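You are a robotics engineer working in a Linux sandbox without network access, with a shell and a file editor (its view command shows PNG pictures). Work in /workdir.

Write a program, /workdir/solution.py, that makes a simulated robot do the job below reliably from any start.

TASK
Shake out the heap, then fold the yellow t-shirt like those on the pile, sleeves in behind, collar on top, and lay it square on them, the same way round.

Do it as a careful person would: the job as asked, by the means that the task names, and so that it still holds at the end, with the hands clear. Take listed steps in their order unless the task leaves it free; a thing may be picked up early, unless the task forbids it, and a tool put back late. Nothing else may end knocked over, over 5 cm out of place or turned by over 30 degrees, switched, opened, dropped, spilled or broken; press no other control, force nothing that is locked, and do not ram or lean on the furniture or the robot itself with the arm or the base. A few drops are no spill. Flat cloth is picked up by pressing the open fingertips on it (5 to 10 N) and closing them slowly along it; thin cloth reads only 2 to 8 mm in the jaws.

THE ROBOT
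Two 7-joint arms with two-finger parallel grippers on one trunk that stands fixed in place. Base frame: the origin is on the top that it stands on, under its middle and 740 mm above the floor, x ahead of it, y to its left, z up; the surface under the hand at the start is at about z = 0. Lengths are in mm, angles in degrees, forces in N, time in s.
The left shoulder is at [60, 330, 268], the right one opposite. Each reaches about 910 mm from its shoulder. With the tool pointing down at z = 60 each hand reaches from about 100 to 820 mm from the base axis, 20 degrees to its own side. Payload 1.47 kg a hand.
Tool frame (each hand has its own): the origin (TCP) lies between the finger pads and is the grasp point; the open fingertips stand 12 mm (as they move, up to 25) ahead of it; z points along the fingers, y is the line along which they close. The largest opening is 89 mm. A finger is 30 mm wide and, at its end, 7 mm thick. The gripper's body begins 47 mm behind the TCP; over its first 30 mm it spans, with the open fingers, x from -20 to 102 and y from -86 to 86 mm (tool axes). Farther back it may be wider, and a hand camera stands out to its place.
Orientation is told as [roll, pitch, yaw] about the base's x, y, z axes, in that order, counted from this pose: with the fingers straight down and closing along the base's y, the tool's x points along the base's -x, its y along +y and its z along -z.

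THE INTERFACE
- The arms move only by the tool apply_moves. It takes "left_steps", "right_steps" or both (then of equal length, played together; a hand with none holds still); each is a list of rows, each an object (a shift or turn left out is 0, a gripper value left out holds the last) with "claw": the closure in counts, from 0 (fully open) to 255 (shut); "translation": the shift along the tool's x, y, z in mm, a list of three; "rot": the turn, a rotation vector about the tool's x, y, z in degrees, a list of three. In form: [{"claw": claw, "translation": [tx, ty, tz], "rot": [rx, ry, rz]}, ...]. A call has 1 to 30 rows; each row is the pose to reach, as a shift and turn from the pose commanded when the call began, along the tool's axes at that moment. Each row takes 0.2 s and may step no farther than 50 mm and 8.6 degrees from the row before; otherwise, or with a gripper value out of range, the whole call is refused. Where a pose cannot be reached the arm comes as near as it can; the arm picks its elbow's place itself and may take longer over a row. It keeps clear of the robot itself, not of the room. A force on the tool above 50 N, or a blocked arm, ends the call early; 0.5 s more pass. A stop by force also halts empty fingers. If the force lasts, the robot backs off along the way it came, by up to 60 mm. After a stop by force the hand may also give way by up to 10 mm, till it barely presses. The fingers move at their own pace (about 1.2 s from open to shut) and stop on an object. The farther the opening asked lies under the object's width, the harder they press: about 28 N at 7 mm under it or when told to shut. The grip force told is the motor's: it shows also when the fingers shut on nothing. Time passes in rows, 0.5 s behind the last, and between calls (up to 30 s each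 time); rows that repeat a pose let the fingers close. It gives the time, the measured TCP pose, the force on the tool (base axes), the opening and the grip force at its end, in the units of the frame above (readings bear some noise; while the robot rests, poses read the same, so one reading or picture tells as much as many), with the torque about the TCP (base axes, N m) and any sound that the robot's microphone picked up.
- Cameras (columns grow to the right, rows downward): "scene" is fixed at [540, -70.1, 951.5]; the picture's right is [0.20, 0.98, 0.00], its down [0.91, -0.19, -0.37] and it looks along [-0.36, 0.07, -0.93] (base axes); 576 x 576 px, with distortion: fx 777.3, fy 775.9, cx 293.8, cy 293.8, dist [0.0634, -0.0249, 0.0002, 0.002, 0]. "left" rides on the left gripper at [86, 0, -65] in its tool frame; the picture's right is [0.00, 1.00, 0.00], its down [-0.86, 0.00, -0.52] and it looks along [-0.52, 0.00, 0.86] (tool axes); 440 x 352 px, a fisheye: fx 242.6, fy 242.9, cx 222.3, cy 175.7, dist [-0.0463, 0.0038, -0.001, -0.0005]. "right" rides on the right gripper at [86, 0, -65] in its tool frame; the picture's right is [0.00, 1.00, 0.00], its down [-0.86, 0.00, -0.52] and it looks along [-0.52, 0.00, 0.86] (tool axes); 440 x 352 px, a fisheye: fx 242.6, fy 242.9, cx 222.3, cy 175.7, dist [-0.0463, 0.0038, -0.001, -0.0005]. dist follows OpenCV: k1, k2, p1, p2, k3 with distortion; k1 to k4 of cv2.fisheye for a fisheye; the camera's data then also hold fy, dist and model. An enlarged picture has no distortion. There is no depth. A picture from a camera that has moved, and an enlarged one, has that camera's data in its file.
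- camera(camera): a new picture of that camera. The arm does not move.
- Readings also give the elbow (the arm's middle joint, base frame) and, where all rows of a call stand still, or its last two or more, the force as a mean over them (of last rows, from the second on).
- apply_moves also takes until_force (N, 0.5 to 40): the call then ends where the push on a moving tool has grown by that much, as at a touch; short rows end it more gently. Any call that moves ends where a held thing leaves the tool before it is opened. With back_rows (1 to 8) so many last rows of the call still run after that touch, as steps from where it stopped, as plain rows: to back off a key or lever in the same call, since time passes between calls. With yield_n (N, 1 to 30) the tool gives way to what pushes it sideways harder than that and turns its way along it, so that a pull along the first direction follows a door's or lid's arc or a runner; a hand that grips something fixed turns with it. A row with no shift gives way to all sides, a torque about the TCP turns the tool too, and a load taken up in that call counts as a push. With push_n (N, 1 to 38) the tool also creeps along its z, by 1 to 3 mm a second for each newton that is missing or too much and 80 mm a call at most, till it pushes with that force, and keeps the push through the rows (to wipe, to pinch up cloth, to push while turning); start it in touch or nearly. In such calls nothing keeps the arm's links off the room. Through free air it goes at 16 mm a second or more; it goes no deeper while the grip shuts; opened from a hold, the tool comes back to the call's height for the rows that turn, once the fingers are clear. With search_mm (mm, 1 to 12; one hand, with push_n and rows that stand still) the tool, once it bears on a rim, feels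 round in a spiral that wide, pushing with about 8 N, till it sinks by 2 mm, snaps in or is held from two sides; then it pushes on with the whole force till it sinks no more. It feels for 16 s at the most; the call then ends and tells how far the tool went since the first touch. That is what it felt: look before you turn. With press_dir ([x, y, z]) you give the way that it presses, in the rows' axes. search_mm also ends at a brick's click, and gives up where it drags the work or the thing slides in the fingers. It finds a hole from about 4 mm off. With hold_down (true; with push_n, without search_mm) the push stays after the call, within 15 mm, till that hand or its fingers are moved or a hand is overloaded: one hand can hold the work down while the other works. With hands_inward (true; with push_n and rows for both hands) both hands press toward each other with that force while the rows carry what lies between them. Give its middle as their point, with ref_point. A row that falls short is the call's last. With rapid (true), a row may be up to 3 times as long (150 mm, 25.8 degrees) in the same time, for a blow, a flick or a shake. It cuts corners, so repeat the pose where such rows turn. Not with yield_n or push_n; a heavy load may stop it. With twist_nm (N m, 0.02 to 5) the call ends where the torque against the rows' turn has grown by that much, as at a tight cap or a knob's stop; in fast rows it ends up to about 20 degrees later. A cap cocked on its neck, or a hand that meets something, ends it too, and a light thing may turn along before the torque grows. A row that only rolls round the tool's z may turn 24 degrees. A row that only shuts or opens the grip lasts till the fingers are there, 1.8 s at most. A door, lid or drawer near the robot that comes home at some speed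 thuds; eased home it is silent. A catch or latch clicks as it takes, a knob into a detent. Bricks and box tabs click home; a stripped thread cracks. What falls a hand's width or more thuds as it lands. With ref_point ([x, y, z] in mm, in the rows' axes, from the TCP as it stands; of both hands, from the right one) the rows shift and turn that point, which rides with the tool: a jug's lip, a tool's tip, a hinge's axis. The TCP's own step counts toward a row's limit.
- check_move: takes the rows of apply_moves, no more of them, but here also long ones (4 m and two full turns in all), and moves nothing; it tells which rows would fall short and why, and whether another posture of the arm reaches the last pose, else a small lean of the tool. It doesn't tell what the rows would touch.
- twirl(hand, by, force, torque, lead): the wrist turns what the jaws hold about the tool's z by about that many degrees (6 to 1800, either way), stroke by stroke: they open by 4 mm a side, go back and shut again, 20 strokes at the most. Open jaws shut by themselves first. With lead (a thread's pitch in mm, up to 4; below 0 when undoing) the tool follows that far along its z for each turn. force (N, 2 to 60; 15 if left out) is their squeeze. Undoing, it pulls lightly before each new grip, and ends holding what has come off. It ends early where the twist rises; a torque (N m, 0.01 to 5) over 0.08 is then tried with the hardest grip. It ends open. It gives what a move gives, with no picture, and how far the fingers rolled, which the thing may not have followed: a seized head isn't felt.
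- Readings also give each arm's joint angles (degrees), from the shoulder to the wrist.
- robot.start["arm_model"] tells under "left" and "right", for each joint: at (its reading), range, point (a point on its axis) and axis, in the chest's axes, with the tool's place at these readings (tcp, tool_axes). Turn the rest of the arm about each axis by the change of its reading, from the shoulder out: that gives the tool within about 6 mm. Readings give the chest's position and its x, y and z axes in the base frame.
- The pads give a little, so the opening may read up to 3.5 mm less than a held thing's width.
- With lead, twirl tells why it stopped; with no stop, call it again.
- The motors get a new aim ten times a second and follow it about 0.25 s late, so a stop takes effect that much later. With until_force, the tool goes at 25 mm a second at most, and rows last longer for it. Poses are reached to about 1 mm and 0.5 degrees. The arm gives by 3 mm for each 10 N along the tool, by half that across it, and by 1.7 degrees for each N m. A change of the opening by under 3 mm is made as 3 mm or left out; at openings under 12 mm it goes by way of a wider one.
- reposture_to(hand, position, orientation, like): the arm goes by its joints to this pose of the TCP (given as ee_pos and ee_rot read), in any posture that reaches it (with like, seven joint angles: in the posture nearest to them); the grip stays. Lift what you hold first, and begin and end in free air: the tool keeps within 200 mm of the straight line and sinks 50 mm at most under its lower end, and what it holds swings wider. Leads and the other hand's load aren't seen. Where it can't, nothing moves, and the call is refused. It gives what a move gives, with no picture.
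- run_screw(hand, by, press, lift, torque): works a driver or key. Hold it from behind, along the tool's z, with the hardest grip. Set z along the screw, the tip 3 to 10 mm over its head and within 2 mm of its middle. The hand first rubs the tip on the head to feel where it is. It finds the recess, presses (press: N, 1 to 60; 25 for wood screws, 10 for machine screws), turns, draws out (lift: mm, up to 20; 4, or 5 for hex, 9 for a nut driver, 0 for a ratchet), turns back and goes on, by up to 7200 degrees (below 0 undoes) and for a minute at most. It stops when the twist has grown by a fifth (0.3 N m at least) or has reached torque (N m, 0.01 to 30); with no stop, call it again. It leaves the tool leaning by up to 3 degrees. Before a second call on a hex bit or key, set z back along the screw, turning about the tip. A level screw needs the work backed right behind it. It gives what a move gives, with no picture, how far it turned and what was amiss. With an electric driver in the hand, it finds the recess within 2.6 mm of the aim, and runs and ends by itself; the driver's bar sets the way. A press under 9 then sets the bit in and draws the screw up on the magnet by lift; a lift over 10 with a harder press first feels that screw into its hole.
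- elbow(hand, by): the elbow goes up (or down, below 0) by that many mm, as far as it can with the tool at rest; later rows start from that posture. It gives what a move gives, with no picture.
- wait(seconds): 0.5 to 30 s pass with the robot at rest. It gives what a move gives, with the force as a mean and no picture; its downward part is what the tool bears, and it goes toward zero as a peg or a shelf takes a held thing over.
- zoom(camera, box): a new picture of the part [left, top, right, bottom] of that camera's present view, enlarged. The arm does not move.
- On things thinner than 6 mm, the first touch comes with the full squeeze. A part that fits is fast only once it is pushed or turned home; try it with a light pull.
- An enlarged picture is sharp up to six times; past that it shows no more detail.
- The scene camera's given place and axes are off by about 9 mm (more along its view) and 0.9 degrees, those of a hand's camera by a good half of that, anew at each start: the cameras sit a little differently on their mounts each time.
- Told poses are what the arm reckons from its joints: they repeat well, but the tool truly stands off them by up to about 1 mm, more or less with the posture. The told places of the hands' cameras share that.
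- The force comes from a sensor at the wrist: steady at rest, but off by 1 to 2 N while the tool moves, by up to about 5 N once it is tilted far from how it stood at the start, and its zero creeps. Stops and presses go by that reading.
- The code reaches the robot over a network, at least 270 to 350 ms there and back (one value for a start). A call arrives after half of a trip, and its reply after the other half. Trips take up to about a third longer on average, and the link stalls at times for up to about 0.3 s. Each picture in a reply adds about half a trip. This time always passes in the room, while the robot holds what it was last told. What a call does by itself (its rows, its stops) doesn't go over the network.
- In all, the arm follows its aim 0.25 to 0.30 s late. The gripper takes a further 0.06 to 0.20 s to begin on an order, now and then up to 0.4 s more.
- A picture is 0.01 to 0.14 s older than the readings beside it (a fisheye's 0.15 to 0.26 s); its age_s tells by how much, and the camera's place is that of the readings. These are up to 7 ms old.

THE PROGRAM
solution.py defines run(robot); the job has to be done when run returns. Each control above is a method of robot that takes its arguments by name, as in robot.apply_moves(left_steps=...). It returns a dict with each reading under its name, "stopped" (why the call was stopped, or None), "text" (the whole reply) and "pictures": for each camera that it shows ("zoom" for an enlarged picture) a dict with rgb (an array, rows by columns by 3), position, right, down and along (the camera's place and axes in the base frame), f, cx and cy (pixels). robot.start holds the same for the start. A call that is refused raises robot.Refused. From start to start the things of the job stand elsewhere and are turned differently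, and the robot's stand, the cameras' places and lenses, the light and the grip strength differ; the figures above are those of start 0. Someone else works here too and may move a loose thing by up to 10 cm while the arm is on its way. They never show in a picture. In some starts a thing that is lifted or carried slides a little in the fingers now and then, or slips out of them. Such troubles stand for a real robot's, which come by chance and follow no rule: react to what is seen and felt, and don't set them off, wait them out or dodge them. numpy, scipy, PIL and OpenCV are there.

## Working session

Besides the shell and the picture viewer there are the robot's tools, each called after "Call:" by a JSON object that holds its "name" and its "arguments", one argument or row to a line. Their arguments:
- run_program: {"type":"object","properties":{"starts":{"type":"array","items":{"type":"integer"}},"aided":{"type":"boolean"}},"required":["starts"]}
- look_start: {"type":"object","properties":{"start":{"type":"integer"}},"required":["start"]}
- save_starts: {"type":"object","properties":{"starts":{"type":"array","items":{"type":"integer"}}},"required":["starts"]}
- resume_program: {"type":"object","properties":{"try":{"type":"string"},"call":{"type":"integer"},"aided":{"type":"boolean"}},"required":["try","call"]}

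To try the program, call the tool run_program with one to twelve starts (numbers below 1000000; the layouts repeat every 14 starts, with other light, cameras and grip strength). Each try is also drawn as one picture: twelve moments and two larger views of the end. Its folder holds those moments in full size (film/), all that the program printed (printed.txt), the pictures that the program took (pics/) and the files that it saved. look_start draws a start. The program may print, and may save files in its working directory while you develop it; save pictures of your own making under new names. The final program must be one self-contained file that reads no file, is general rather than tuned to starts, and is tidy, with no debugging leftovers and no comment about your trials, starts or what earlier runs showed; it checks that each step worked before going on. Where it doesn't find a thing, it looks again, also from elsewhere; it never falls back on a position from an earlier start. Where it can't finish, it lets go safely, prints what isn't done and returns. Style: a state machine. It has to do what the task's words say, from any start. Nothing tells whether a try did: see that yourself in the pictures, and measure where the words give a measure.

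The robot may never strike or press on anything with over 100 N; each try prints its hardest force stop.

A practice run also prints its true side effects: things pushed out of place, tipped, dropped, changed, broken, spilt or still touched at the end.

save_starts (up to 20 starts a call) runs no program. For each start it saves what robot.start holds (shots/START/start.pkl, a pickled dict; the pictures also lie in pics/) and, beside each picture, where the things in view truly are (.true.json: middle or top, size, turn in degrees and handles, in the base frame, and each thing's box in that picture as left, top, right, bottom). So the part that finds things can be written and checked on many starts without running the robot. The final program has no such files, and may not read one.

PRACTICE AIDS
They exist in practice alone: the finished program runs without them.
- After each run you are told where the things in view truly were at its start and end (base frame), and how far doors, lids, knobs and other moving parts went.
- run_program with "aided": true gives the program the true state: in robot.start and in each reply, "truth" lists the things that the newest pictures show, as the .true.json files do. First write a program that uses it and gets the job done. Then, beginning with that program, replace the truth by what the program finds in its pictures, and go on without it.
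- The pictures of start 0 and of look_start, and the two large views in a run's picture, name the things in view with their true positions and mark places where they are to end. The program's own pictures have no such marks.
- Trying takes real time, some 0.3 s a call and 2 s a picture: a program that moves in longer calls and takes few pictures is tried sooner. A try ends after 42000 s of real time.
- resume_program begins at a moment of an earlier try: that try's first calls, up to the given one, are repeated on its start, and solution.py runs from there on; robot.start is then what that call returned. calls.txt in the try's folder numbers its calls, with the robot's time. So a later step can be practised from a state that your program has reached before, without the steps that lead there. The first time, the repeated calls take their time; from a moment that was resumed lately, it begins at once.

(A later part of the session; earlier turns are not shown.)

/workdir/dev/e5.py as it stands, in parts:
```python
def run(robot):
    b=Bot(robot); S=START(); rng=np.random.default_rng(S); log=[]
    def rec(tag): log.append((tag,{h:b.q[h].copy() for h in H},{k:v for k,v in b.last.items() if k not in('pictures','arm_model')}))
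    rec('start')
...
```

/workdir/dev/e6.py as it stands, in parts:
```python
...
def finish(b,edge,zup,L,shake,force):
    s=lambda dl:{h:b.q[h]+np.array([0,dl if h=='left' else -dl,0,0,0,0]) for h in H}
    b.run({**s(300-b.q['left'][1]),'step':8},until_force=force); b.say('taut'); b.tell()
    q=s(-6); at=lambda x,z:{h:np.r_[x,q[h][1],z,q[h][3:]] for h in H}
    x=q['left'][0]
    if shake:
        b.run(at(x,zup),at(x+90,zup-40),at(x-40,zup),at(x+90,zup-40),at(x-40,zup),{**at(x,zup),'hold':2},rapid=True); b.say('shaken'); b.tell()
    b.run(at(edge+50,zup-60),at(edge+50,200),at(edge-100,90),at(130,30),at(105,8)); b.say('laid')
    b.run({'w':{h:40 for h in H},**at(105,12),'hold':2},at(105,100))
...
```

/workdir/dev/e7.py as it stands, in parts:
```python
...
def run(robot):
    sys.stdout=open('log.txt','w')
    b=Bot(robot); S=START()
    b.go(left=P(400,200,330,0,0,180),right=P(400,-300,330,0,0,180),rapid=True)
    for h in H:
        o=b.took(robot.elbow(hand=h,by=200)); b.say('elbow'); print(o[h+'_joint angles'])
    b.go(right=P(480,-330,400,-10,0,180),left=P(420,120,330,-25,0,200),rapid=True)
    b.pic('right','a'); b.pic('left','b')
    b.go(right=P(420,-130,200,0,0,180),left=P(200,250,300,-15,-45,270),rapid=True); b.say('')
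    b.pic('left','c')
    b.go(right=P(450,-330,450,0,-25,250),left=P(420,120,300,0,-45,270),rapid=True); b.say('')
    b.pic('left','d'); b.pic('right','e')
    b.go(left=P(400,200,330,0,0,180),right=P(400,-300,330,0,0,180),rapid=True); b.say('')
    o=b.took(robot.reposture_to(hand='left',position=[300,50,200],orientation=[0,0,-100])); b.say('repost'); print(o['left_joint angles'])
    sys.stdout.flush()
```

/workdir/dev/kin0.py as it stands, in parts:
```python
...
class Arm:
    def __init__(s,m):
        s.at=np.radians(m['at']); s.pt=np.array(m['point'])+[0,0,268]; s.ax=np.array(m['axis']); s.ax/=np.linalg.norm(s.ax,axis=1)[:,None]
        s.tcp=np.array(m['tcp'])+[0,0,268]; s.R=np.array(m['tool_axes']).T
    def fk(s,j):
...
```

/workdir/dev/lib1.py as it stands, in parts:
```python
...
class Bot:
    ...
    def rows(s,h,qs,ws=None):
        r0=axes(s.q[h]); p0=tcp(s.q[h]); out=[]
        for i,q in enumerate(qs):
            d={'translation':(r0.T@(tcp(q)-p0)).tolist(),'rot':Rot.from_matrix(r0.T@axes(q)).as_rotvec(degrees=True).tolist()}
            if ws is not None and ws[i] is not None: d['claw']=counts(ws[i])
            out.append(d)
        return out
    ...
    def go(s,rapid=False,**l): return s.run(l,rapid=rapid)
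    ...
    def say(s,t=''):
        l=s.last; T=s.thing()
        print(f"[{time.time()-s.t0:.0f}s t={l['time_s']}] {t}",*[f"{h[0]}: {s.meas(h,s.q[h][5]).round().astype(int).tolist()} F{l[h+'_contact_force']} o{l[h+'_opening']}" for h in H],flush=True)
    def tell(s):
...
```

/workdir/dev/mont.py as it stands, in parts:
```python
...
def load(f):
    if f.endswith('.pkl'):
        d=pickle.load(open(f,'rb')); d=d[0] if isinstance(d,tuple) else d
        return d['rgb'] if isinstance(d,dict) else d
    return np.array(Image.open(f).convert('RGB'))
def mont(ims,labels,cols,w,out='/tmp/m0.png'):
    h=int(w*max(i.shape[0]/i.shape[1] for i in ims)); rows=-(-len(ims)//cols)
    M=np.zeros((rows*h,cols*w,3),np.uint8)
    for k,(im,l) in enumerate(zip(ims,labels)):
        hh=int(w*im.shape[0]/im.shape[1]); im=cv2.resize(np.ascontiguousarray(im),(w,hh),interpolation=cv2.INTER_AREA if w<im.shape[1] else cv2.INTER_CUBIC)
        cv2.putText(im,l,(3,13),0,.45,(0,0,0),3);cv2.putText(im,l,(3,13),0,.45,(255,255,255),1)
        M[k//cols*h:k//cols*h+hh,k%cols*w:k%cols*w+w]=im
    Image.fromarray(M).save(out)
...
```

```bash
cd /workdir && mkdir -p src && cat > src/p0_head.py <<'E'
"""Shake out the yellow t-shirt, fold it like those on the pile and lay it on them.

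Lengths are in mm and angles in degrees. Work is done in the table's frame: the base frame turned
about z so that x points straight at the table's far edge.
"""
import itertools
from dataclasses import dataclass, field

import cv2
import numpy as np
from scipy.spatial.transform import Rotation

HANDS = ("left", "right")
SIDE = {"left": 1, "right": -1}
OTHER = {"left": "right", "right": "left"}


def unit(v):
    return np.asarray(v, float) / (np.linalg.norm(v) + 1e-9)


def bearing(v):
    return float(np.degrees(np.arctan2(v[1], v[0])))


def heading(angle):
    return np.array([np.cos(np.radians(angle)), np.sin(np.radians(angle))])


def leftward(v):
    return np.array([-v[1], v[0]])


def nearest(angle, to, period=360):
    """The angle that equals `angle` up to whole periods and lies nearest to `to`."""
    return to + (angle - to + period / 2) % period - period / 2


class Setback(Exception):
    """A step did not work; the scene has to be looked at anew."""

E
cat > src/p1_motion.py <<'E'

# ---------------------------------------------------------------------------------------------
# Arms: a model that foresees postures and clearances, and the moves built on it.
# A pose is [x, y, z, lean x, lean y, yaw]: where the fingertips are and which way they point.

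TOOL_DOWN = np.diag([-1.0, 1.0, -1.0])
FINGER = 25.0           # fingertips ahead of the TCP
FINGER_CORNER = 11.0    # half the width of a fingertip
ELBOW_RANGE = (42, 178)
WANTED_GAP = 22.0
HAND_BALLS = np.array([  # x, y, z from the fingertips in tool axes, and radius
    [0, 0, -272, 48], [0, 0, -210, 42], [0, 0, -155, 42], [0, 28, -112, 38], [0, -28, -112, 38],
    [88, 0, -97, 24], [52, 0, -125, 14], [0, 44, -62, 24], [0, -44, -62, 24], [0, 0, -24, 26]], float)
BALL_RADII = np.r_[62, 62, 58, 58, 55, 55, 56, 56, 50, 48, 48, 48, 48, HAND_BALLS[:, 3]]
STAND, UPPER_ARM, HAND = 4, 6, 13    # where these parts end or begin among the balls
MAST_BALLS = np.array([[0, 0, 15, 56], [8, 0, 62, 46]]
                      + [[-5 - 0.07 * h, 0, 100 + h, 30] for h in range(0, 650, 50)], float)
LEAN_GRID = np.array([(a, b) for a in range(-40, 41, 8) for b in range(-40, 41, 8)
                      if np.hypot(a, b) <= 42], float)


def tool_axes(poses):
    poses = np.atleast_2d(poses)
    zero = np.zeros(len(poses))
    lean = Rotation.from_rotvec(np.c_[poses[:, 4], -poses[:, 3], zero], degrees=True)
    yaw = Rotation.from_rotvec(np.c_[zero, zero, poses[:, 5]], degrees=True)
    return (lean * yaw).as_matrix() @ TOOL_DOWN


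def tcp_of(pose):
    """The TCP that brings the lowest corner of the fingertips to the pose's height."""
    axes = tool_axes(pose)[0]
    return pose[:3] - FINGER * axes[:, 2] + [0, 0, FINGER_CORNER * abs(axes[2, 0])]


def gaps(centres, radii, other_centres, other_radii):
    """Smallest gap between each set of balls and each of the other sets."""
    a = centres.reshape(-1, 3).astype(np.float32)
    b = other_centres.reshape(-1, 3).astype(np.float32)
    square = (a * a).sum(1)[:, None] + (b * b).sum(1) - 2 * a @ b.T
    apart = np.sqrt(np.maximum(square, 0)).reshape(len(centres), len(radii), len(other_centres), -1)
    return ((apart - other_radii.astype(np.float32)).min(3) - radii[:, None]).min(1)


class Arm:
    """Kinematics of one arm, for many postures at once."""

    def __init__(self, model, chest, frame):
        self.zero = np.array(model["at"], float)
        self.limits = np.array(model["range"], float)
        self.limits[3] = ELBOW_RANGE
        self.points = (np.array(model["point"]) + chest) @ frame.T
        self.axes = np.array([unit(a) for a in model["axis"]]) @ frame.T
        self.tool = frame @ np.array(model["tool_axes"]).T
        self.tip = frame @ (np.array(model["tcp"]) + chest) + FINGER * self.tool[:, 2]
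        self.skews = np.array([np.cross(np.eye(3), a) for a in self.axes])
        self.shoulder = self.points[0]

    def chain(self, joints):
        turn = np.radians(joints - self.zero)[:, :, None, None]
        steps = np.eye(3) + np.sin(turn) * self.skews + (1 - np.cos(turn)) * (self.skews @ self.skews)
        rot = np.broadcast_to(np.eye(3), (len(joints), 3, 3))
        place, last = np.zeros((len(joints), 3)), np.zeros(3)
        points, axes = [], []
        for i in range(7):
            place = place + rot @ (self.points[i] - last)
            last = self.points[i]
            points.append(place)
            axes.append(rot @ self.axes[i])
            rot = rot @ steps[:, i]
        return np.stack(points, 1), np.stack(axes, 1), place + rot @ (self.tip - last), rot @ self.tool

    def follow(self, joints, start, goals, pieces=4):
        """The postures in which straight moves to the goal poses end, and by how far they miss."""
        joints = np.tile(joints, (len(goals), 1))
        for share in [*np.linspace(0, 1, pieces + 1)[1:], 1, 1]:
            poses = start + share * (goals - start)
            points, axes, tip, tool = self.chain(joints)
            twist = np.cross(tool, tool_axes(poses), axis=1).sum(2) / 2
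            error = np.c_[(poses[:, :3] - tip) / 300, twist]
            jacobian = np.concatenate([np.cross(axes, tip[:, None] - points) / 300, axes], 2)
            gram = jacobian.transpose(0, 2, 1) @ jacobian + 2e-3 * np.eye(6)
            joints = joints + np.degrees(jacobian @ np.linalg.solve(gram, error[..., None]))[..., 0]
        return joints, 300 * np.linalg.norm(error, axis=1)

    def upright(self, pose):
        """The posture with the elbow on top that reaches a pose."""
        azimuth = bearing(pose[:2] - self.shoulder[:2])
        joints = np.array([0.0, 0, 0, 110, 0, 70, 0])
        joints[0] = self.axes[0, 2] * (azimuth - bearing(self.chain(joints[None])[2][0] - self.shoulder))
        seed = np.r_[self.chain(joints[None])[2][0], 0, 0, azimuth + 180]
        return self.follow(joints, seed, pose[None], 12)[0][0]

    def balls(self, joints):
        points, axes, tip, tool = self.chain(joints)
        shoulder, bend, elbow, wrist = (points[:, i] for i in (0, 2, 3, 4))
        forearm = ((wrist - elbow) * axes[:, 4]).sum(1)[:, None] * axes[:, 4]
        arm = [shoulder * [1, 1, 0.2], shoulder * [1, 1, 0.55],
               shoulder + 48 * axes[:, 1], shoulder - 48 * axes[:, 1],
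               0.62 * shoulder + 0.38 * bend, 0.3 * shoulder + 0.7 * bend,
               elbow + 35 * axes[:, 3], elbow - 35 * axes[:, 3],
               wrist - 0.75 * forearm, wrist - 0.5 * forearm, wrist - 0.25 * forearm,
               wrist + 28 * axes[:, 5], wrist - 28 * axes[:, 5]]
        hand = tip[:, None] + HAND_BALLS[:, :3] @ tool.transpose(0, 2, 1)
        return np.concatenate([np.stack(arm, 1), hand], 1)


@dataclass
class Aim:
    """Where one hand is to go. The lean is only a wish; without one the hand keeps its lean."""
    xy: object
    z: float
    yaw: float
    lean: object = (0, 0)
    level: bool = False     # both fingertips have to stay equally high


@dataclass
class Leg:
    """A straight stretch of motion of one or both hands."""
    aims: dict = field(default_factory=dict)
    jaws: dict = field(default_factory=dict)    # openings
    pace: float = 46                            # mm a row
    rest: int = 0                               # rows to stay at the end


@dataclass
class Plan:
    poses: dict
    joints: dict
    stations: list = field(default_factory=list)    # (leg, the poses along it)
    cost: float = 0.0
    worst: float = np.inf                           # least clearance, or less if out of reach

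    @property
    def safe(self):
        return self.worst > -4


class Arms:
    """Plans and plays the moves of both arms."""

    def __init__(self, robot):
        self.robot = robot
        self.reading = robot.start
        self.jaws = {hand: 89.0 for hand in HANDS}
        self.set_room(0.0, None, None)

    def set_room(self, angle, edge, pile):
        """Turn the frame to the table; its far edge and the pile bound the free room."""
        start = self.robot.start
        self.frame = Rotation.from_euler("z", -angle, degrees=True).as_matrix()
        self.arm = {h: Arm(start["arm_model"][h], np.array(start["chest position"]), self.frame)
                    for h in HANDS}
        self.mast = MAST_BALLS[:, :3] @ self.frame.T
        self.edge, self.pile = edge, pile
        self.pose = {h: self.measured(h) for h in HANDS}

    def joints(self, hand):
        return np.array(self.reading[hand + "_joint angles"], float)

    def opening(self, hand):
        return self.reading[hand + "_opening"]

    def measured(self, hand, yaw_near=None):
        rot = Rotation.from_euler("xyz", self.reading[hand + "_ee_rot"], degrees=True).as_matrix()
        axes = self.frame @ rot @ TOOL_DOWN
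        tip = self.frame @ self.reading[hand + "_ee_pos"] + FINGER * axes[:, 2]
        tip[2] -= FINGER_CORNER * abs(axes[2, 0])
        lean = unit(axes[:2, 2]) * np.degrees(np.arctan2(np.hypot(*axes[:2, 2]), -axes[2, 2]))
        spin = TOOL_DOWN @ tool_axes(np.r_[tip, lean, 0])[0].T @ axes @ TOOL_DOWN
        if yaw_near is None:
            yaw_near = self.easy_yaw(hand, tip) + SIDE[hand] * self.joints(hand)[6]
        return np.r_[tip, lean, nearest(bearing(spin[:, 0]), yaw_near)]

    def easy_yaw(self, hand, xy):
        """The yaw at which the wrist is in the middle of its range."""
        return bearing(np.asarray(xy)[:2] - self.arm[hand].shoulder[:2]) + 180

    def yaws(self, hand, xy, closing):
        """The two yaws at which the fingers close along a direction."""
        first = nearest(bearing(closing) - 90, self.easy_yaw(hand, xy), 180)
        return first, nearest(first + 180, self.easy_yaw(hand, xy))

    def room_gap(self, balls):
        """Clearance of each posture from the table, the things on it, the wall and its own stand."""
        moving, radii = balls[:, STAND:], BALL_RADII[STAND:]
        gap = gaps(moving, radii, self.mast[None], MAST_BALLS[:, 3])[:, 0]
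        own = np.linalg.norm(balls[:, HAND:, None] - balls[:, None, :UPPER_ARM], axis=3)
        gap = np.minimum(gap, (own - BALL_RADII[HAND:, None] - BALL_RADII[:UPPER_ARM]).min((1, 2)) + 8)
        above = moving[..., 2] - radii
        above[:, -1] = np.inf
        gap = np.minimum(gap, above.min(1) + 8)
        if self.pile is not None:
            beyond = self.pile[1] - moving[..., 1] + radii
            behind = moving[..., 0] - radii - (self.edge - 700)
            low = np.maximum(150 - beyond, above - 120)
            tall = np.maximum(380 - beyond, above - 500)
            back = np.maximum.reduce([200 - beyond, above - 320, behind - 300])
            gap = np.minimum(gap, np.minimum.reduce([behind, low, tall, back]).min(1))
        return gap

    def _choices(self, hand, plan, aim):
        """Candidate poses for a hand's next station with their postures, balls, costs and margins."""
        arm, pose, joints = self.arm[hand], plan.poses[hand], plan.joints[hand]
        if aim is None or aim.lean is None:
            leans = wish = pose[None, 3:5]
        elif aim.level:
            wish = np.array(aim.lean, float)
            leans = np.arange(-40, 41, 4.0)[:, None] * heading(aim.yaw)
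        else:
            wish = np.array(aim.lean, float)
            leans = LEAN_GRID + (wish + 4) % 8 - 4
        goals = np.tile(pose if aim is None else [*aim.xy, aim.z, 0, 0, aim.yaw], (len(leans), 1))
        goals = np.c_[goals[:, :3], leans, goals[:, 5]]
        postures, miss = arm.follow(joints, pose, goals)
        balls = arm.balls(postures)
        if aim is None:
            return goals, postures, balls, np.zeros(1), np.full(1, np.inf)
        slack = np.minimum(postures - arm.limits[:, 0], arm.limits[:, 1] - postures).min(1)
        margin = np.minimum.reduce([self.room_gap(balls), 4 * slack, 30 - 5 * miss])
        cost = (((leans - wish) / 20) ** 2 + ((leans - pose[3:5]) / 30) ** 2).sum(1)
        cost += (((postures - joints) / 80) ** 2).sum(1) + (np.maximum(WANTED_GAP - margin, 0) / 7) ** 2
        return goals, postures, balls, cost, margin

    def plan(self, legs, spacing=90):
        """Choose the leans along some legs so that the arms reach and stay clear."""
        plan = Plan(dict(self.pose), {h: self.joints(h) for h in HANDS})
        for leg in legs:
            start = dict(plan.poses)
            shifts = {h: np.r_[a.xy, a.z, a.yaw] - start[h][[0, 1, 2, 5]] for h, a in leg.aims.items()}
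            pieces = max([1] + [round(np.linalg.norm(s * [1, 1, 1, 2]) / spacing) for s in shifts.values()])
            poses = []
            for share in np.arange(1, pieces + 1) / pieces:
                aims = {}
                for h, a in leg.aims.items():
                    x, y, z, yaw = start[h][[0, 1, 2, 5]] + share * shifts[h]
                    lean = None if a.lean is None else start[h][3:5] * (1 - share) + np.multiply(a.lean, share)
                    aims[h] = Aim((x, y), z, yaw, lean, a.level and share == 1)
                left, right = (self._choices(h, plan, aims.get(h)) for h in HANDS)
                between = gaps(left[2], BALL_RADII, right[2], BALL_RADII)
                cost = left[3][:, None] + right[3] + (np.maximum(WANTED_GAP - between, 0) / 7) ** 2
                i, j = np.unravel_index(cost.argmin(), cost.shape)
                plan.poses = {"left": left[0][i], "right": right[0][j]}
                plan.joints = {"left": left[1][i], "right": right[1][j]}
                plan.cost += cost[i, j]
                plan.worst = min(plan.worst, between[i, j], left[4][i], right[4][j])
                poses.append(plan.poses)
            plan.stations.append((leg, poses))
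        return plan

    def best(self, options, legs_of):
        """The option whose legs are the easiest for the arms, or None if none is safe."""
        plans = [(self.plan(legs_of(option), 150), option) for option in options]
        plans = [(plan.cost, i) for i, (plan, _) in enumerate(plans) if plan.safe]
        return options[min(plans)[1]] if plans else None

    def move(self, legs, **stops):
        plan = self.plan(legs)
        if not plan.safe:
            raise Setback("a move is out of reach or too tight")
        hands = [h for h in HANDS if any(h in leg.aims or h in leg.jaws for leg in legs)]
        rows, last = [], self.pose
        turn_limit = 22 if stops.get("rapid") else 7.8
        for leg, stations in plan.stations:
            line = [last] + stations
            lengths = [max(max(np.linalg.norm(tcp_of(b[h]) - tcp_of(a[h])) / leg.pace,
                               np.linalg.norm(b[h][3:] - a[h][3:]) / turn_limit, 1e-3) for h in hands)
                       for a, b in zip(line, stations)]
            marks = np.r_[0, np.cumsum(lengths)]
            count = max(1, int(np.ceil(marks[-1] - 0.01)))
            for mark in np.r_[np.linspace(0, marks[-1], count + 1)[1:], [marks[-1]] * leg.rest]:
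                poses = {h: np.array([np.interp(mark, marks, values)
                                      for values in zip(*(p[h] for p in line))]) for h in hands}
                rows.append((poses, leg.jaws))
            last = stations[-1]
        size = int(np.ceil(len(rows) / np.ceil(len(rows) / 30)))
        for first in range(0, len(rows), size):
            if self._play(rows[first:first + size], stops):
                return True
        return False

    def _play(self, rows, stops):
        """Send one call's rows; tells whether it ended at the force asked for."""
        steps = {}
        for hand in rows[0][0]:
            axes, tcp = tool_axes(self.pose[hand])[0], tcp_of(self.pose[hand])
            steps[hand + "_steps"] = []
            for poses, jaws in rows:
                turn = Rotation.from_matrix(axes.T @ tool_axes(poses[hand])[0])
                row = {"translation": (axes.T @ (tcp_of(poses[hand]) - tcp)).tolist(),
                       "rot": turn.as_rotvec(degrees=True).tolist()}
                if hand in jaws:
                    self.jaws[hand] = jaws[hand]
                    row["claw"] = int(round(np.interp(jaws[hand], [0, 8.1, 88.8], [255, 230, 0])))
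                steps[hand + "_steps"].append(row)
        self.reading = self.robot.apply_moves(**steps, **stops)
        stopped, short = self.reading["stopped"], False
        for hand, goal in rows[-1][0].items():
            pose = self.measured(hand, goal[5])
            missed = np.linalg.norm((pose - goal) * [1, 1, 0.4, 2, 2, 2]) > 10
            self.pose[hand] = self.measured(hand) if missed else pose if stopped else goal
            short |= missed
        if stopped and "until_force" in stops and "left the tool" not in stopped:
            return True
        if stopped or short:
            raise Setback(stopped or "an arm fell short")
        return False

    def settle(self, hand, pose):
        """Bring an empty hand to a pose by its joints, with the elbow on top, unless it stands so."""
        posture = self.arm[hand].upright(pose)
        if np.abs(posture - self.joints(hand)).max() < 12:
            return True
        rot = Rotation.from_matrix(self.frame.T @ tool_axes(pose)[0] @ TOOL_DOWN)
        try:
            self.reading = self.robot.reposture_to(
                hand=hand, position=(self.frame.T @ tcp_of(pose)).tolist(),
                orientation=rot.as_euler("xyz", degrees=True).tolist(), like=posture.tolist())
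        except self.robot.Refused:
            return False
        self.pose[hand] = self.measured(hand)
        return not self.reading["stopped"]

E
python3 - <<'E'
import pickle,time
exec(open('src/p0_head.py').read()+open('src/p1_motion.py').read())
np.set_printoptions(precision=1,suppress=True,linewidth=200)
class R: pass
for S in (3,0,7):
    r=R(); r.start=pickle.load(open(f'shots/{S}/start.pkl','rb')); A=Arms(r)
    if S==0: A.set_room(45,375,(143,-528))
    for h in HANDS:
        print(h,A.pose[h],A.arm[h].chain(A.joints(h)[None])[2], r.start[h+'_ee_rot'])
        for p in ([290,10,440,15,0,180],[400,-330,330,0,0,180]):
            j=A.arm[h].upright(np.array(p,float)); print('   ',j,A.arm[h].chain(j[None])[2])
t=time.time(); p=A.plan([Leg({'left':Aim((300,200),200,200),'right':Aim((300,-200),200,160)}),Leg({'left':Aim((120,200),10,270),'right':Aim((120,-200),10,90)})]); print(time.time()-t,p.cost,p.worst,[len(s[1]) for s in p.stations],p.poses,p.joints)
E
```

```text
left [390.7  27.  309.    0.1  -0.1  -0. ] [[390.4  27.1 309.6]] [-0.1, -0.1, 0.0]
    [ 51.8 -18.9   8.8  99.6 -10.2  91.6  59.3] [[290.  10. 440.]]
    [65.3 34.9 -6.3 56.3  4.1 88.5 60. ] [[ 356.8 -228.5  278.5]]
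right [ 371.1 -277.1  315.5    0.     0.   360. ] [[ 371.5 -276.9  315.8]] [0.0, 0.0, 0.0]
    [ 54.2 -15.5   8.4  96.5 -11.   91.7  61.4] [[290.  10. 440.]]
    [ -0.  -26.5  -0.  121.4   0.   85.2  -0. ] [[ 400. -330.  330.]]
left [ 432.4 -163.1  279.6    0.     0.   -45. ] [[ 432.8 -163.4  279.9]] [0.0, 0.0, 0.0]
    [ 27.  -50.3  14.3 115.7  -4.1 111.3  79.9] [[290.  10. 440.]]
    [33.8 12.2 -2.7 80.9  0.6 86.8 76.1] [[ 400. -330.  330.]]
right [ 215.7 -579.9  331.9    0.1   -0.1  315. ] [[ 215.7 -580.1  332.3]] [0.0, -0.1, 0.0]
    [78.8 10.3  1.1 69.1 -8.7 88.2 34.2] [[290.  10. 440.]]
    [39.5 27.2  0.3 59.6 -0.1 93.3 -5.2] [[ 400. -330.  330.]]
left [317.9 -41.6 345.    0.    0.    0. ] [[317.7 -41.5 345.2]] [0.0, 0.0, 0.0]
    [ 51.8 -18.9   8.8  99.7 -10.2  91.5  59.4] [[290.  10. 440.]]
    [65.7 31.4 -6.4 62.9  4.  85.4 59.8] [[ 352.1 -220.1  272.8]]
right [ 353.8 -511.8  254.    -0.1    0.1    0.5] [[ 353.8 -511.8  253.9]] [0.1, 0.1, 0.5]
    [ 54.2 -15.5   8.4  96.6 -11.   91.7  61.4] [[290.  10. 440.]]
    [ -0.  -26.5  -0.  121.4  -0.   85.1  -0. ] [[ 400. -330.  330.]]
0.25801706314086914 6.051144765704852 17.329089966656625 [5, 3] {'left': array([120., 200.,  10.,  -8.,  16., 270.]), 'right': array([ 120., -200.,   10.,   -8.,  -16.,   90.])} {'left': array([ 16.4, -42.3,  64.1, 173.7,  45.4,  60.1, 122.3]), 'right': array([ 12.2, -48.5,  69.9, 172.9,  51.1,  65.2, 117.8])}
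```

```bash
cd /workdir && cat > src/p2_vision.py <<'E'

# ---------------------------------------------------------------------------------------------
# Seeing: pictures are redrawn as maps of a level plane, and shapes are measured on these.

MAP_CORNER = np.array([660.0, 560.0])   # x and y of a map's first pixel
MAP_SIZE = (960, 540)
PIXEL = 1.5
PILE_TOP = 40.0


def to_pixels(xy):
    return ((MAP_CORNER - np.asarray(xy)) / PIXEL)[..., ::-1]


def to_plane(pixels):
    return MAP_CORNER - np.asarray(pixels, float)[..., ::-1] * PIXEL


def disc(radius):
    size = 2 * int(radius / PIXEL) + 1
    return cv2.getStructuringElement(cv2.MORPH_ELLIPSE, (size, size))


class View:
    """An enlarged picture as a map of the plane at some height."""

    def __init__(self, picture, frame, height):
        axes = np.array([picture["right"], picture["down"], picture["along"]]) @ frame.T
        lens = np.array([[picture["f"], 0, picture["cx"]], [0, picture["f"], picture["cy"]], [0, 0, 1]])
        corner = np.r_[MAP_CORNER, height] - frame @ picture["position"]
        warp = lens @ axes @ np.c_[[0, -PIXEL, 0], [-PIXEL, 0, 0], corner]
        self.rgb = cv2.warpPerspective(np.ascontiguousarray(picture["rgb"]), warp, MAP_SIZE,
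                                       flags=cv2.INTER_LINEAR | cv2.WARP_INVERSE_MAP)
        self.hue, self.colour, self.light = cv2.split(
            cv2.cvtColor(cv2.GaussianBlur(self.rgb, (3, 3), 0), cv2.COLOR_RGB2HSV))

    def tinted(self, low, high, colour):
        hue = (self.hue.astype(int) - low) % 180 <= high - low
        return (hue & (self.colour > colour) & (self.light > 22)).astype(np.uint8)

    def shapes(self, mask):
        mask = cv2.morphologyEx(mask, cv2.MORPH_CLOSE, disc(3))
        mask = cv2.morphologyEx(mask, cv2.MORPH_OPEN, disc(3))
        contours = cv2.findContours(mask, cv2.RETR_EXTERNAL, cv2.CHAIN_APPROX_NONE)[0]
        contours = [c for c in contours if cv2.contourArea(c) * PIXEL ** 2 > 6000]
        return sorted((Shape(c) for c in contours), key=lambda s: -s.area)

    def shirt(self):
        return next(iter(self.shapes(self.tinted(11, 32, 135))), None)

    def pile(self):
        """The red shape that is most like a folded shirt."""
        for shape in self.shapes(self.tinted(-12, 9, 105)):
            if 170 < shape.size.min() and shape.size.max() < 300 and shape.fill > 0.8:
                return shape
        return None

    def print_area(self, shape):
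        """How much of the red print on the shirt's front shows within a shape."""
        return float((self.tinted(-12, 9, 105) & cv2.erode(shape.mask, disc(9))).sum()) * PIXEL ** 2

    def collar_way(self, shape):
        """The way from a folded shirt's middle to the side with the collar's seams, and how clearly."""
        light = np.log(self.light + 8.0)
        seams = np.maximum(cv2.GaussianBlur(light, (0, 0), 4) - cv2.GaussianBlur(light, (0, 0), 1.2), 0)
        inner = np.argwhere(cv2.erode(shape.mask, disc(16)))
        offsets, values = to_plane(inner[:, ::-1]) - shape.centre, seams[tuple(inner.T)]
        ways = [heading(shape.angle + turn) for turn in (0, 90, 180, 270)]
        scores = [np.mean(values[(offsets @ w > 35) & (np.abs(offsets @ leftward(w)) < 45)] ** 2) for w in ways]
        order = np.argsort(scores)
        return ways[order[-1]], scores[order[-1]] / scores[order[-2]]


def far_edge(views):
    """Bearing and distance of the line at which the blue top ends over the green floor."""
    points, normals = [], []
    for view in views:
        blue = cv2.GaussianBlur(view.tinted(88, 125, 35).astype(np.float32), (0, 0), 2.5)
        green = cv2.GaussianBlur(view.tinted(36, 87, 35).astype(np.float32), (0, 0), 2.5)
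        at = np.nonzero((np.abs(blue - green) < 0.25) & (blue + green > 0.7))
        points.append(to_plane(np.c_[at[1], at[0]]))
        normals.append(np.stack([slope[at] for slope in np.gradient(blue - green)], 1))
    points, normals = np.vstack(points), np.vstack(normals)
    normals /= np.linalg.norm(normals, axis=1, keepdims=True) + 1e-9
    best = np.zeros(len(points), bool)
    for angle in np.arange(-65, 65.5, 1.0):
        distance = points @ heading(angle)
        facing = (normals @ heading(angle) > 0.9) & (distance > 250)
        if facing.any():
            counts = np.convolve(np.bincount((distance[facing] / 4).astype(int)), np.ones(3), "same")
            on_line = facing & (np.abs(distance - 4 * counts.argmax() - 2) < 6)
            best = on_line if on_line.sum() > best.sum() else best
    if best.sum() < 150:
        return None
    dx, dy, x, y = cv2.fitLine(points[best].astype(np.float32), cv2.DIST_HUBER, 0, 0.01, 0.01).ravel()
    angle = nearest(bearing((dx, dy)) - 90, 0, 180)
    return angle, float(np.array([x, y]) @ heading(angle))


@dataclass
class Tip:
    index: int      # of its point in the outline
    xy: object
    way: object     # where it points
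    cover: float    # the cloth's share of a disc round it


class Shape:
    """The outline of a piece of cloth."""

    def __init__(self, contour):
        self.mask = cv2.drawContours(np.zeros(MAP_SIZE[::-1], np.uint8), [contour], -1, 1, -1)
        self.pixels = contour[:, 0]
        self.points = to_plane(self.pixels)
        self.area = cv2.contourArea(contour) * PIXEL ** 2
        centre, size, self.angle = cv2.minAreaRect(self.points.astype(np.float32))
        self.centre, self.size = np.array(centre), np.array(size)
        self.fill = self.area / self.size.prod()

    def tips(self, radius=50):
        """The corners and points that stand out, the sharpest first."""
        kernel = disc(radius).astype(np.float32)
        cover = cv2.filter2D(self.mask.astype(np.float32), -1, kernel / kernel.sum())
        cover = cover[self.pixels[:, 1], self.pixels[:, 0]]
        cloth = to_plane(np.argwhere(self.mask)[:, ::-1])
        tips = []
        for i in np.argsort(cover):
            if cover[i] > 0.42:
                break
            if all(np.linalg.norm(self.points[i] - tip.xy) > radius for tip in tips):
                near = cloth[np.linalg.norm(cloth - self.points[i], axis=1) < radius]
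                tips.append(Tip(i, self.points[i], unit(self.points[i] - near.mean(0)), cover[i]))
        return tips

    def reach(self, way, across):
        """How far the outline goes one way, at some offsets to the left of that way."""
        depth, offset = self.points @ way, self.points @ leftward(way)
        return np.array([depth[np.abs(offset - a) < 2].max(initial=-1e4) for a in np.atleast_1d(across)])

    def side(self, way, start, end):
        """The straight line fitted to the outline's side that faces one way, between two points."""
        across = np.linspace(start @ leftward(way), end @ leftward(way), 24)
        depth = self.reach(way, across)
        slope, level = np.polyfit(across, depth, 1)
        normal = unit(way - slope * leftward(way))
        return Line(normal, level * (normal @ way), np.abs(depth - slope * across - level).max())

    def hem(self, width):
        """The two square corners at the ends of a straight side about so long, each with its sides."""
        corners = sorted((t for t in self.tips() if 0.19 < t.cover < 0.34), key=lambda t: t.index)
        found = []
        for a, b in itertools.combinations(corners, 2):
            along, span = unit(b.xy - a.xy), np.linalg.norm(b.xy - a.xy)
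            out = leftward(along) * np.sign(leftward(along) @ (a.way + b.way))
            if abs(span / width - 1) > 0.12 or min(a.way @ unit(out - along), b.way @ unit(out + along)) < 0.9:
                continue
            between = self.points[a.index:b.index]
            around = np.vstack([self.points[b.index:], self.points[:a.index]])
            bow = min(np.abs((part - a.xy) @ out).max() for part in (between, around))
            if bow < 22:
                found.append((bow + 100 * abs(span / width - 1), a.xy, b.xy, out))
        return min(found, key=lambda f: f[0])[1:] if found else None


@dataclass
class Line:
    normal: object
    level: float
    rough: float = 0.0      # the outline's largest distance from it

    def shifted(self, by):
        return Line(self.normal, self.level + by)

    def beyond(self, xy):
        return np.asarray(xy) @ self.normal - self.level

    def meet(self, other):
        return np.linalg.solve([self.normal, other.normal], [self.level, other.level])


class Crosswise:
    """A shirt that lies along the table's edge with its hem to the right and a straight near side."""

    def __init__(self, shape):
        self.shape = shape
        low, high = shape.points[:, 1].min(), shape.points[:, 1].max()
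        self.near = shape.side(np.array([-1.0, 0]), np.array([0, low + 50]), np.array([0, high - 80]))
        self.out = -self.near.normal
        self.axis = leftward(self.out)
        first, last = (shape.points @ self.axis).min(), (shape.points @ self.axis).max()
        self.far = shape.side(self.out, self.axis * (first + 45), self.axis * (first + 240))
        self.width = -float(self.far.beyond(self.near.meet(Line(self.axis, first + 140))))
        base = -self.near.level
        self.hem = shape.side(-self.axis, self.out * (base + 25), self.out * (base + self.width - 25))
        self.length = last + self.hem.meet(self.near.shifted(-self.width / 2)) @ -self.axis
        self.top = last
        self.skew = max(abs(bearing([line.normal @ way, line.normal @ leftward(way)]))
                        for line, way in ((self.far, self.out), (self.hem, -self.axis)))
        self.rough = max(self.near.rough, self.far.rough, self.hem.rough)

E
cat > dev/tv.py <<'E'
import pickle,glob,sys
exec(''.join(open(f'src/{f}.py').read() for f in('p0_head','p1_motion','p2_vision')))
np.set_printoptions(precision=2,suppress=True,linewidth=200)
sys.path.insert(0,'dev'); from mont import mont
I=np.eye(3)
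def ip(x): return tuple(np.round(to_pixels(x)).astype(int).tolist())
E
python3 - <<'E'
exec(open('dev/tv.py').read())
ims=[];lab=[]
for f in sorted(glob.glob('runs/008_*/l[012].pkl')):
    p,l,T=pickle.load(open(f,'rb')); v=View(p,I,4); s=v.shirt(); e=far_edge([v]); im=v.rgb.copy()
    if s is None: print(f,'none'); continue
    for k,t in enumerate(s.tips()): cv2.line(im,ip(t.xy),ip(t.xy+25*t.way),(255,0,255),2); cv2.putText(im,f'{t.cover:.2f}',ip(t.xy+25*t.way),0,.6,(255,255,255),2)
    h=s.hem(355)
    if h: cv2.line(im,ip(h[0]),ip(h[1]),(0,255,255),3)
    vp=View(p,I,PILE_TOP); pl=vp.pile()
    print(f[9:],np.array(e) if e else None,int(s.area),int(v.print_area(s)),pl and (pl.centre,pl.size,round(pl.angle),vp.collar_way(pl)))
    ims.append(im[60:440,130:680]); lab.append(f[9:-4])
mont(ims,lab,6,310)
E
```

```text
start10/l0.pkl [  0.32 509.8 ] 61854 0 (array([ 303.75, -331.  ]), array([207. , 229.5]), 90, (array([-1.,  0.]), np.float64(4.633847922739798)))
start10/l1.pkl [  0.24 510.3 ] 47278 0 (array([ 303., -331.]), array([207., 228.]), 90, (array([-1.,  0.]), np.float64(4.435690309168587)))
start10/l2.pkl [  0.21 508.95] 47301 0 (array([ 302.25, -331.  ]), array([207. , 229.5]), 90, (array([-1.,  0.]), np.float64(4.760810960436814)))
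start17/l0.pkl [ -0.38 498.59] 125091 1505 (array([ 282. , -317.5]), array([207., 225.]), 90, (array([-1.,  0.]), np.float64(4.05798180623997)))
start17/l1.pkl [ -0.46 498.31] 148014 0 (array([ 282., -319.]), array([225., 207.]), 0, (array([-1.,  0.]), np.float64(3.9776298684580906)))
start17/l2.pkl [ -0.34 499.46] 132934 519 (array([ 283.5 , -318.25]), array([208.5, 225. ]), 90, (array([-1.,  0.]), np.float64(3.5968485263628116)))
start18/l0.pkl None 16534 0 None
start18/l1.pkl [ -0.13 513.51] 30970 0 (array([ 295.03, -317.8 ]), array([228.26, 207.22]), 6, (array([-0.99, -0.11]), np.float64(2.8365264427669743)))
start18/l2.pkl [ -0.11 513.82] 33055 0 (array([ 295.34, -318.55]), array([228.86, 207.23]), 6, (array([-0.99, -0.11]), np.float64(3.2759724982541214)))
start24/l0.pkl [ -0.   507.01] 136659 0 (array([ 304.58, -313.78]), array([203.19, 224.03]), 89, (array([-1.  ,  0.02]), np.float64(4.593806065647288)))
start24/l1.pkl [ -0.02 506.91] 144439 1640 (array([ 303.75, -313.75]), array([202.5, 223.5]), 90, (array([-1.,  0.]), np.float64(4.003161103473705)))
start24/l2.pkl [ -0.01 506.98] 128149 0 (array([ 304.69, -313.92]), array([203.3, 224.1]), 89, (array([-1.  ,  0.02]), np.float64(4.206653701564403)))
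start3/l0.pkl [  0.9  508.03] 63374 0 (array([ 291., -343.]), array([216., 234.]), 90, (array([-1.,  0.]), np.float64(4.902766018653508)))
start3/l1.pkl [  1.01 510.41] 40709 4 None
start3/l2.pkl [  0.83 510.32] 40673 4 (array([ 285.34, -345.86]), array([228.74, 215.56]), 89, (array([-1.  ,  0.02]), np.float64(5.840736925542028)))
start31/l0.pkl [  0.27 507.27] 123595 0 (array([ 291., -322.]), array([207., 225.]), 90, (array([-1.,  0.]), np.float64(4.134556049627104)))
start31/l1.pkl [  0.29 507.06] 123818 0 (array([ 291.9, -320.9]), array([207.14, 225.81]), 89, (array([-1.  ,  0.02]), np.float64(4.040722402648225)))
start31/l2.pkl [  0.22 507.11] 144634 0 (array([ 291.89, -320.79]), array([204.62, 225.78]), 89, (array([-1.  ,  0.02]), np.float64(3.9773868613002548)))
start32/l0.pkl [  0.16 514.98] 69593 0 (array([ 298.27, -324.01]), array([227.06, 206.92]), 6, (array([-1. , -0.1]), np.float64(3.460380525227073)))
start32/l1.pkl [  0.   514.36] 69757 0 (array([ 297.6 , -323.84]), array([227.95, 207.94]), 6, (array([-0.99, -0.1 ]), np.float64(4.20538442734571)))
start32/l2.pkl [  0.19 514.8 ] 69765 0 (array([ 298.18, -323.62]), array([227.6 , 207.22]), 6, (array([-0.99, -0.11]), np.float64(3.981391231444392)))
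start38/l0.pkl [  0.09 500.14] 89587 0 (array([ 293.41, -336.66]), array([212.55, 230.54]), 88, (array([-1.  ,  0.04]), np.float64(5.842953964289406)))
start38/l1.pkl [  0.07 499.99] 89519 0 (array([ 292.73, -335.65]), array([210.73, 230.33]), 89, (array([-1.  ,  0.02]), np.float64(5.6028049225875485)))
start38/l2.pkl [  0.11 498.95] 89713 0 (array([ 292.62, -335.69]), array([210.88, 230.43]), 89, (array([-1.  ,  0.02]), np.float64(5.276395098828412)))
start4/l0.pkl [  0.  502.5] 64009 0 (array([ 285.63, -327.87]), array([230.78, 210.92]), 6, (array([-0.99, -0.1 ]), np.float64(3.590565677954607)))
start4/l1.pkl [  0.01 502.5 ] 65274 0 (array([ 286.35, -328.18]), array([230.91, 211.37]), 6, (array([-0.99, -0.11]), np.float64(5.45061859884003)))
start4/l2.pkl [  0.   502.46] 65464 0 (array([ 283.59, -329.22]), array([231.02, 210.71]), 7, (array([-0.99, -0.12]), np.float64(4.949775543618089)))
start6/l0.pkl [ -0.2  511.25] 60095 0 (array([ 273.09, -419.4 ]), array([208.07, 224.79]), 85, (array([-1.  ,  0.08]), np.float64(3.1052153199056454)))
start6/l1.pkl [ -0.   511.49] 53883 0 (array([ 273.79, -420.36]), array([208.63, 225.54]), 85, (array([-1.  ,  0.08]), np.float64(2.950221494061066)))
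start6/l2.pkl [ -0.22 511.64] 54846 0 (array([ 271.5, -406. ]), array([177., 231.]), 90, (array([-1.,  0.]), np.float64(3.4358238943704307)))
start9/l0.pkl [  0.29 499.55] 120674 0 (array([ 284.25, -415.75]), array([211.5, 226.5]), 90, (array([-1.,  0.]), np.float64(3.936386368041767)))
start9/l1.pkl [  0.31 499.23] 145058 1676 (array([ 285.64, -415.21]), array([226.33, 212.5 ]), 2, (array([-1.  , -0.04]), np.float64(4.709309867883572)))
start9/l2.pkl [  0.36 499.68] 64609 0 (array([ 285.7 , -414.51]), array([226.39, 212.96]), 2, (array([-1.  , -0.04]), np.float64(4.3200426995987105)))
```

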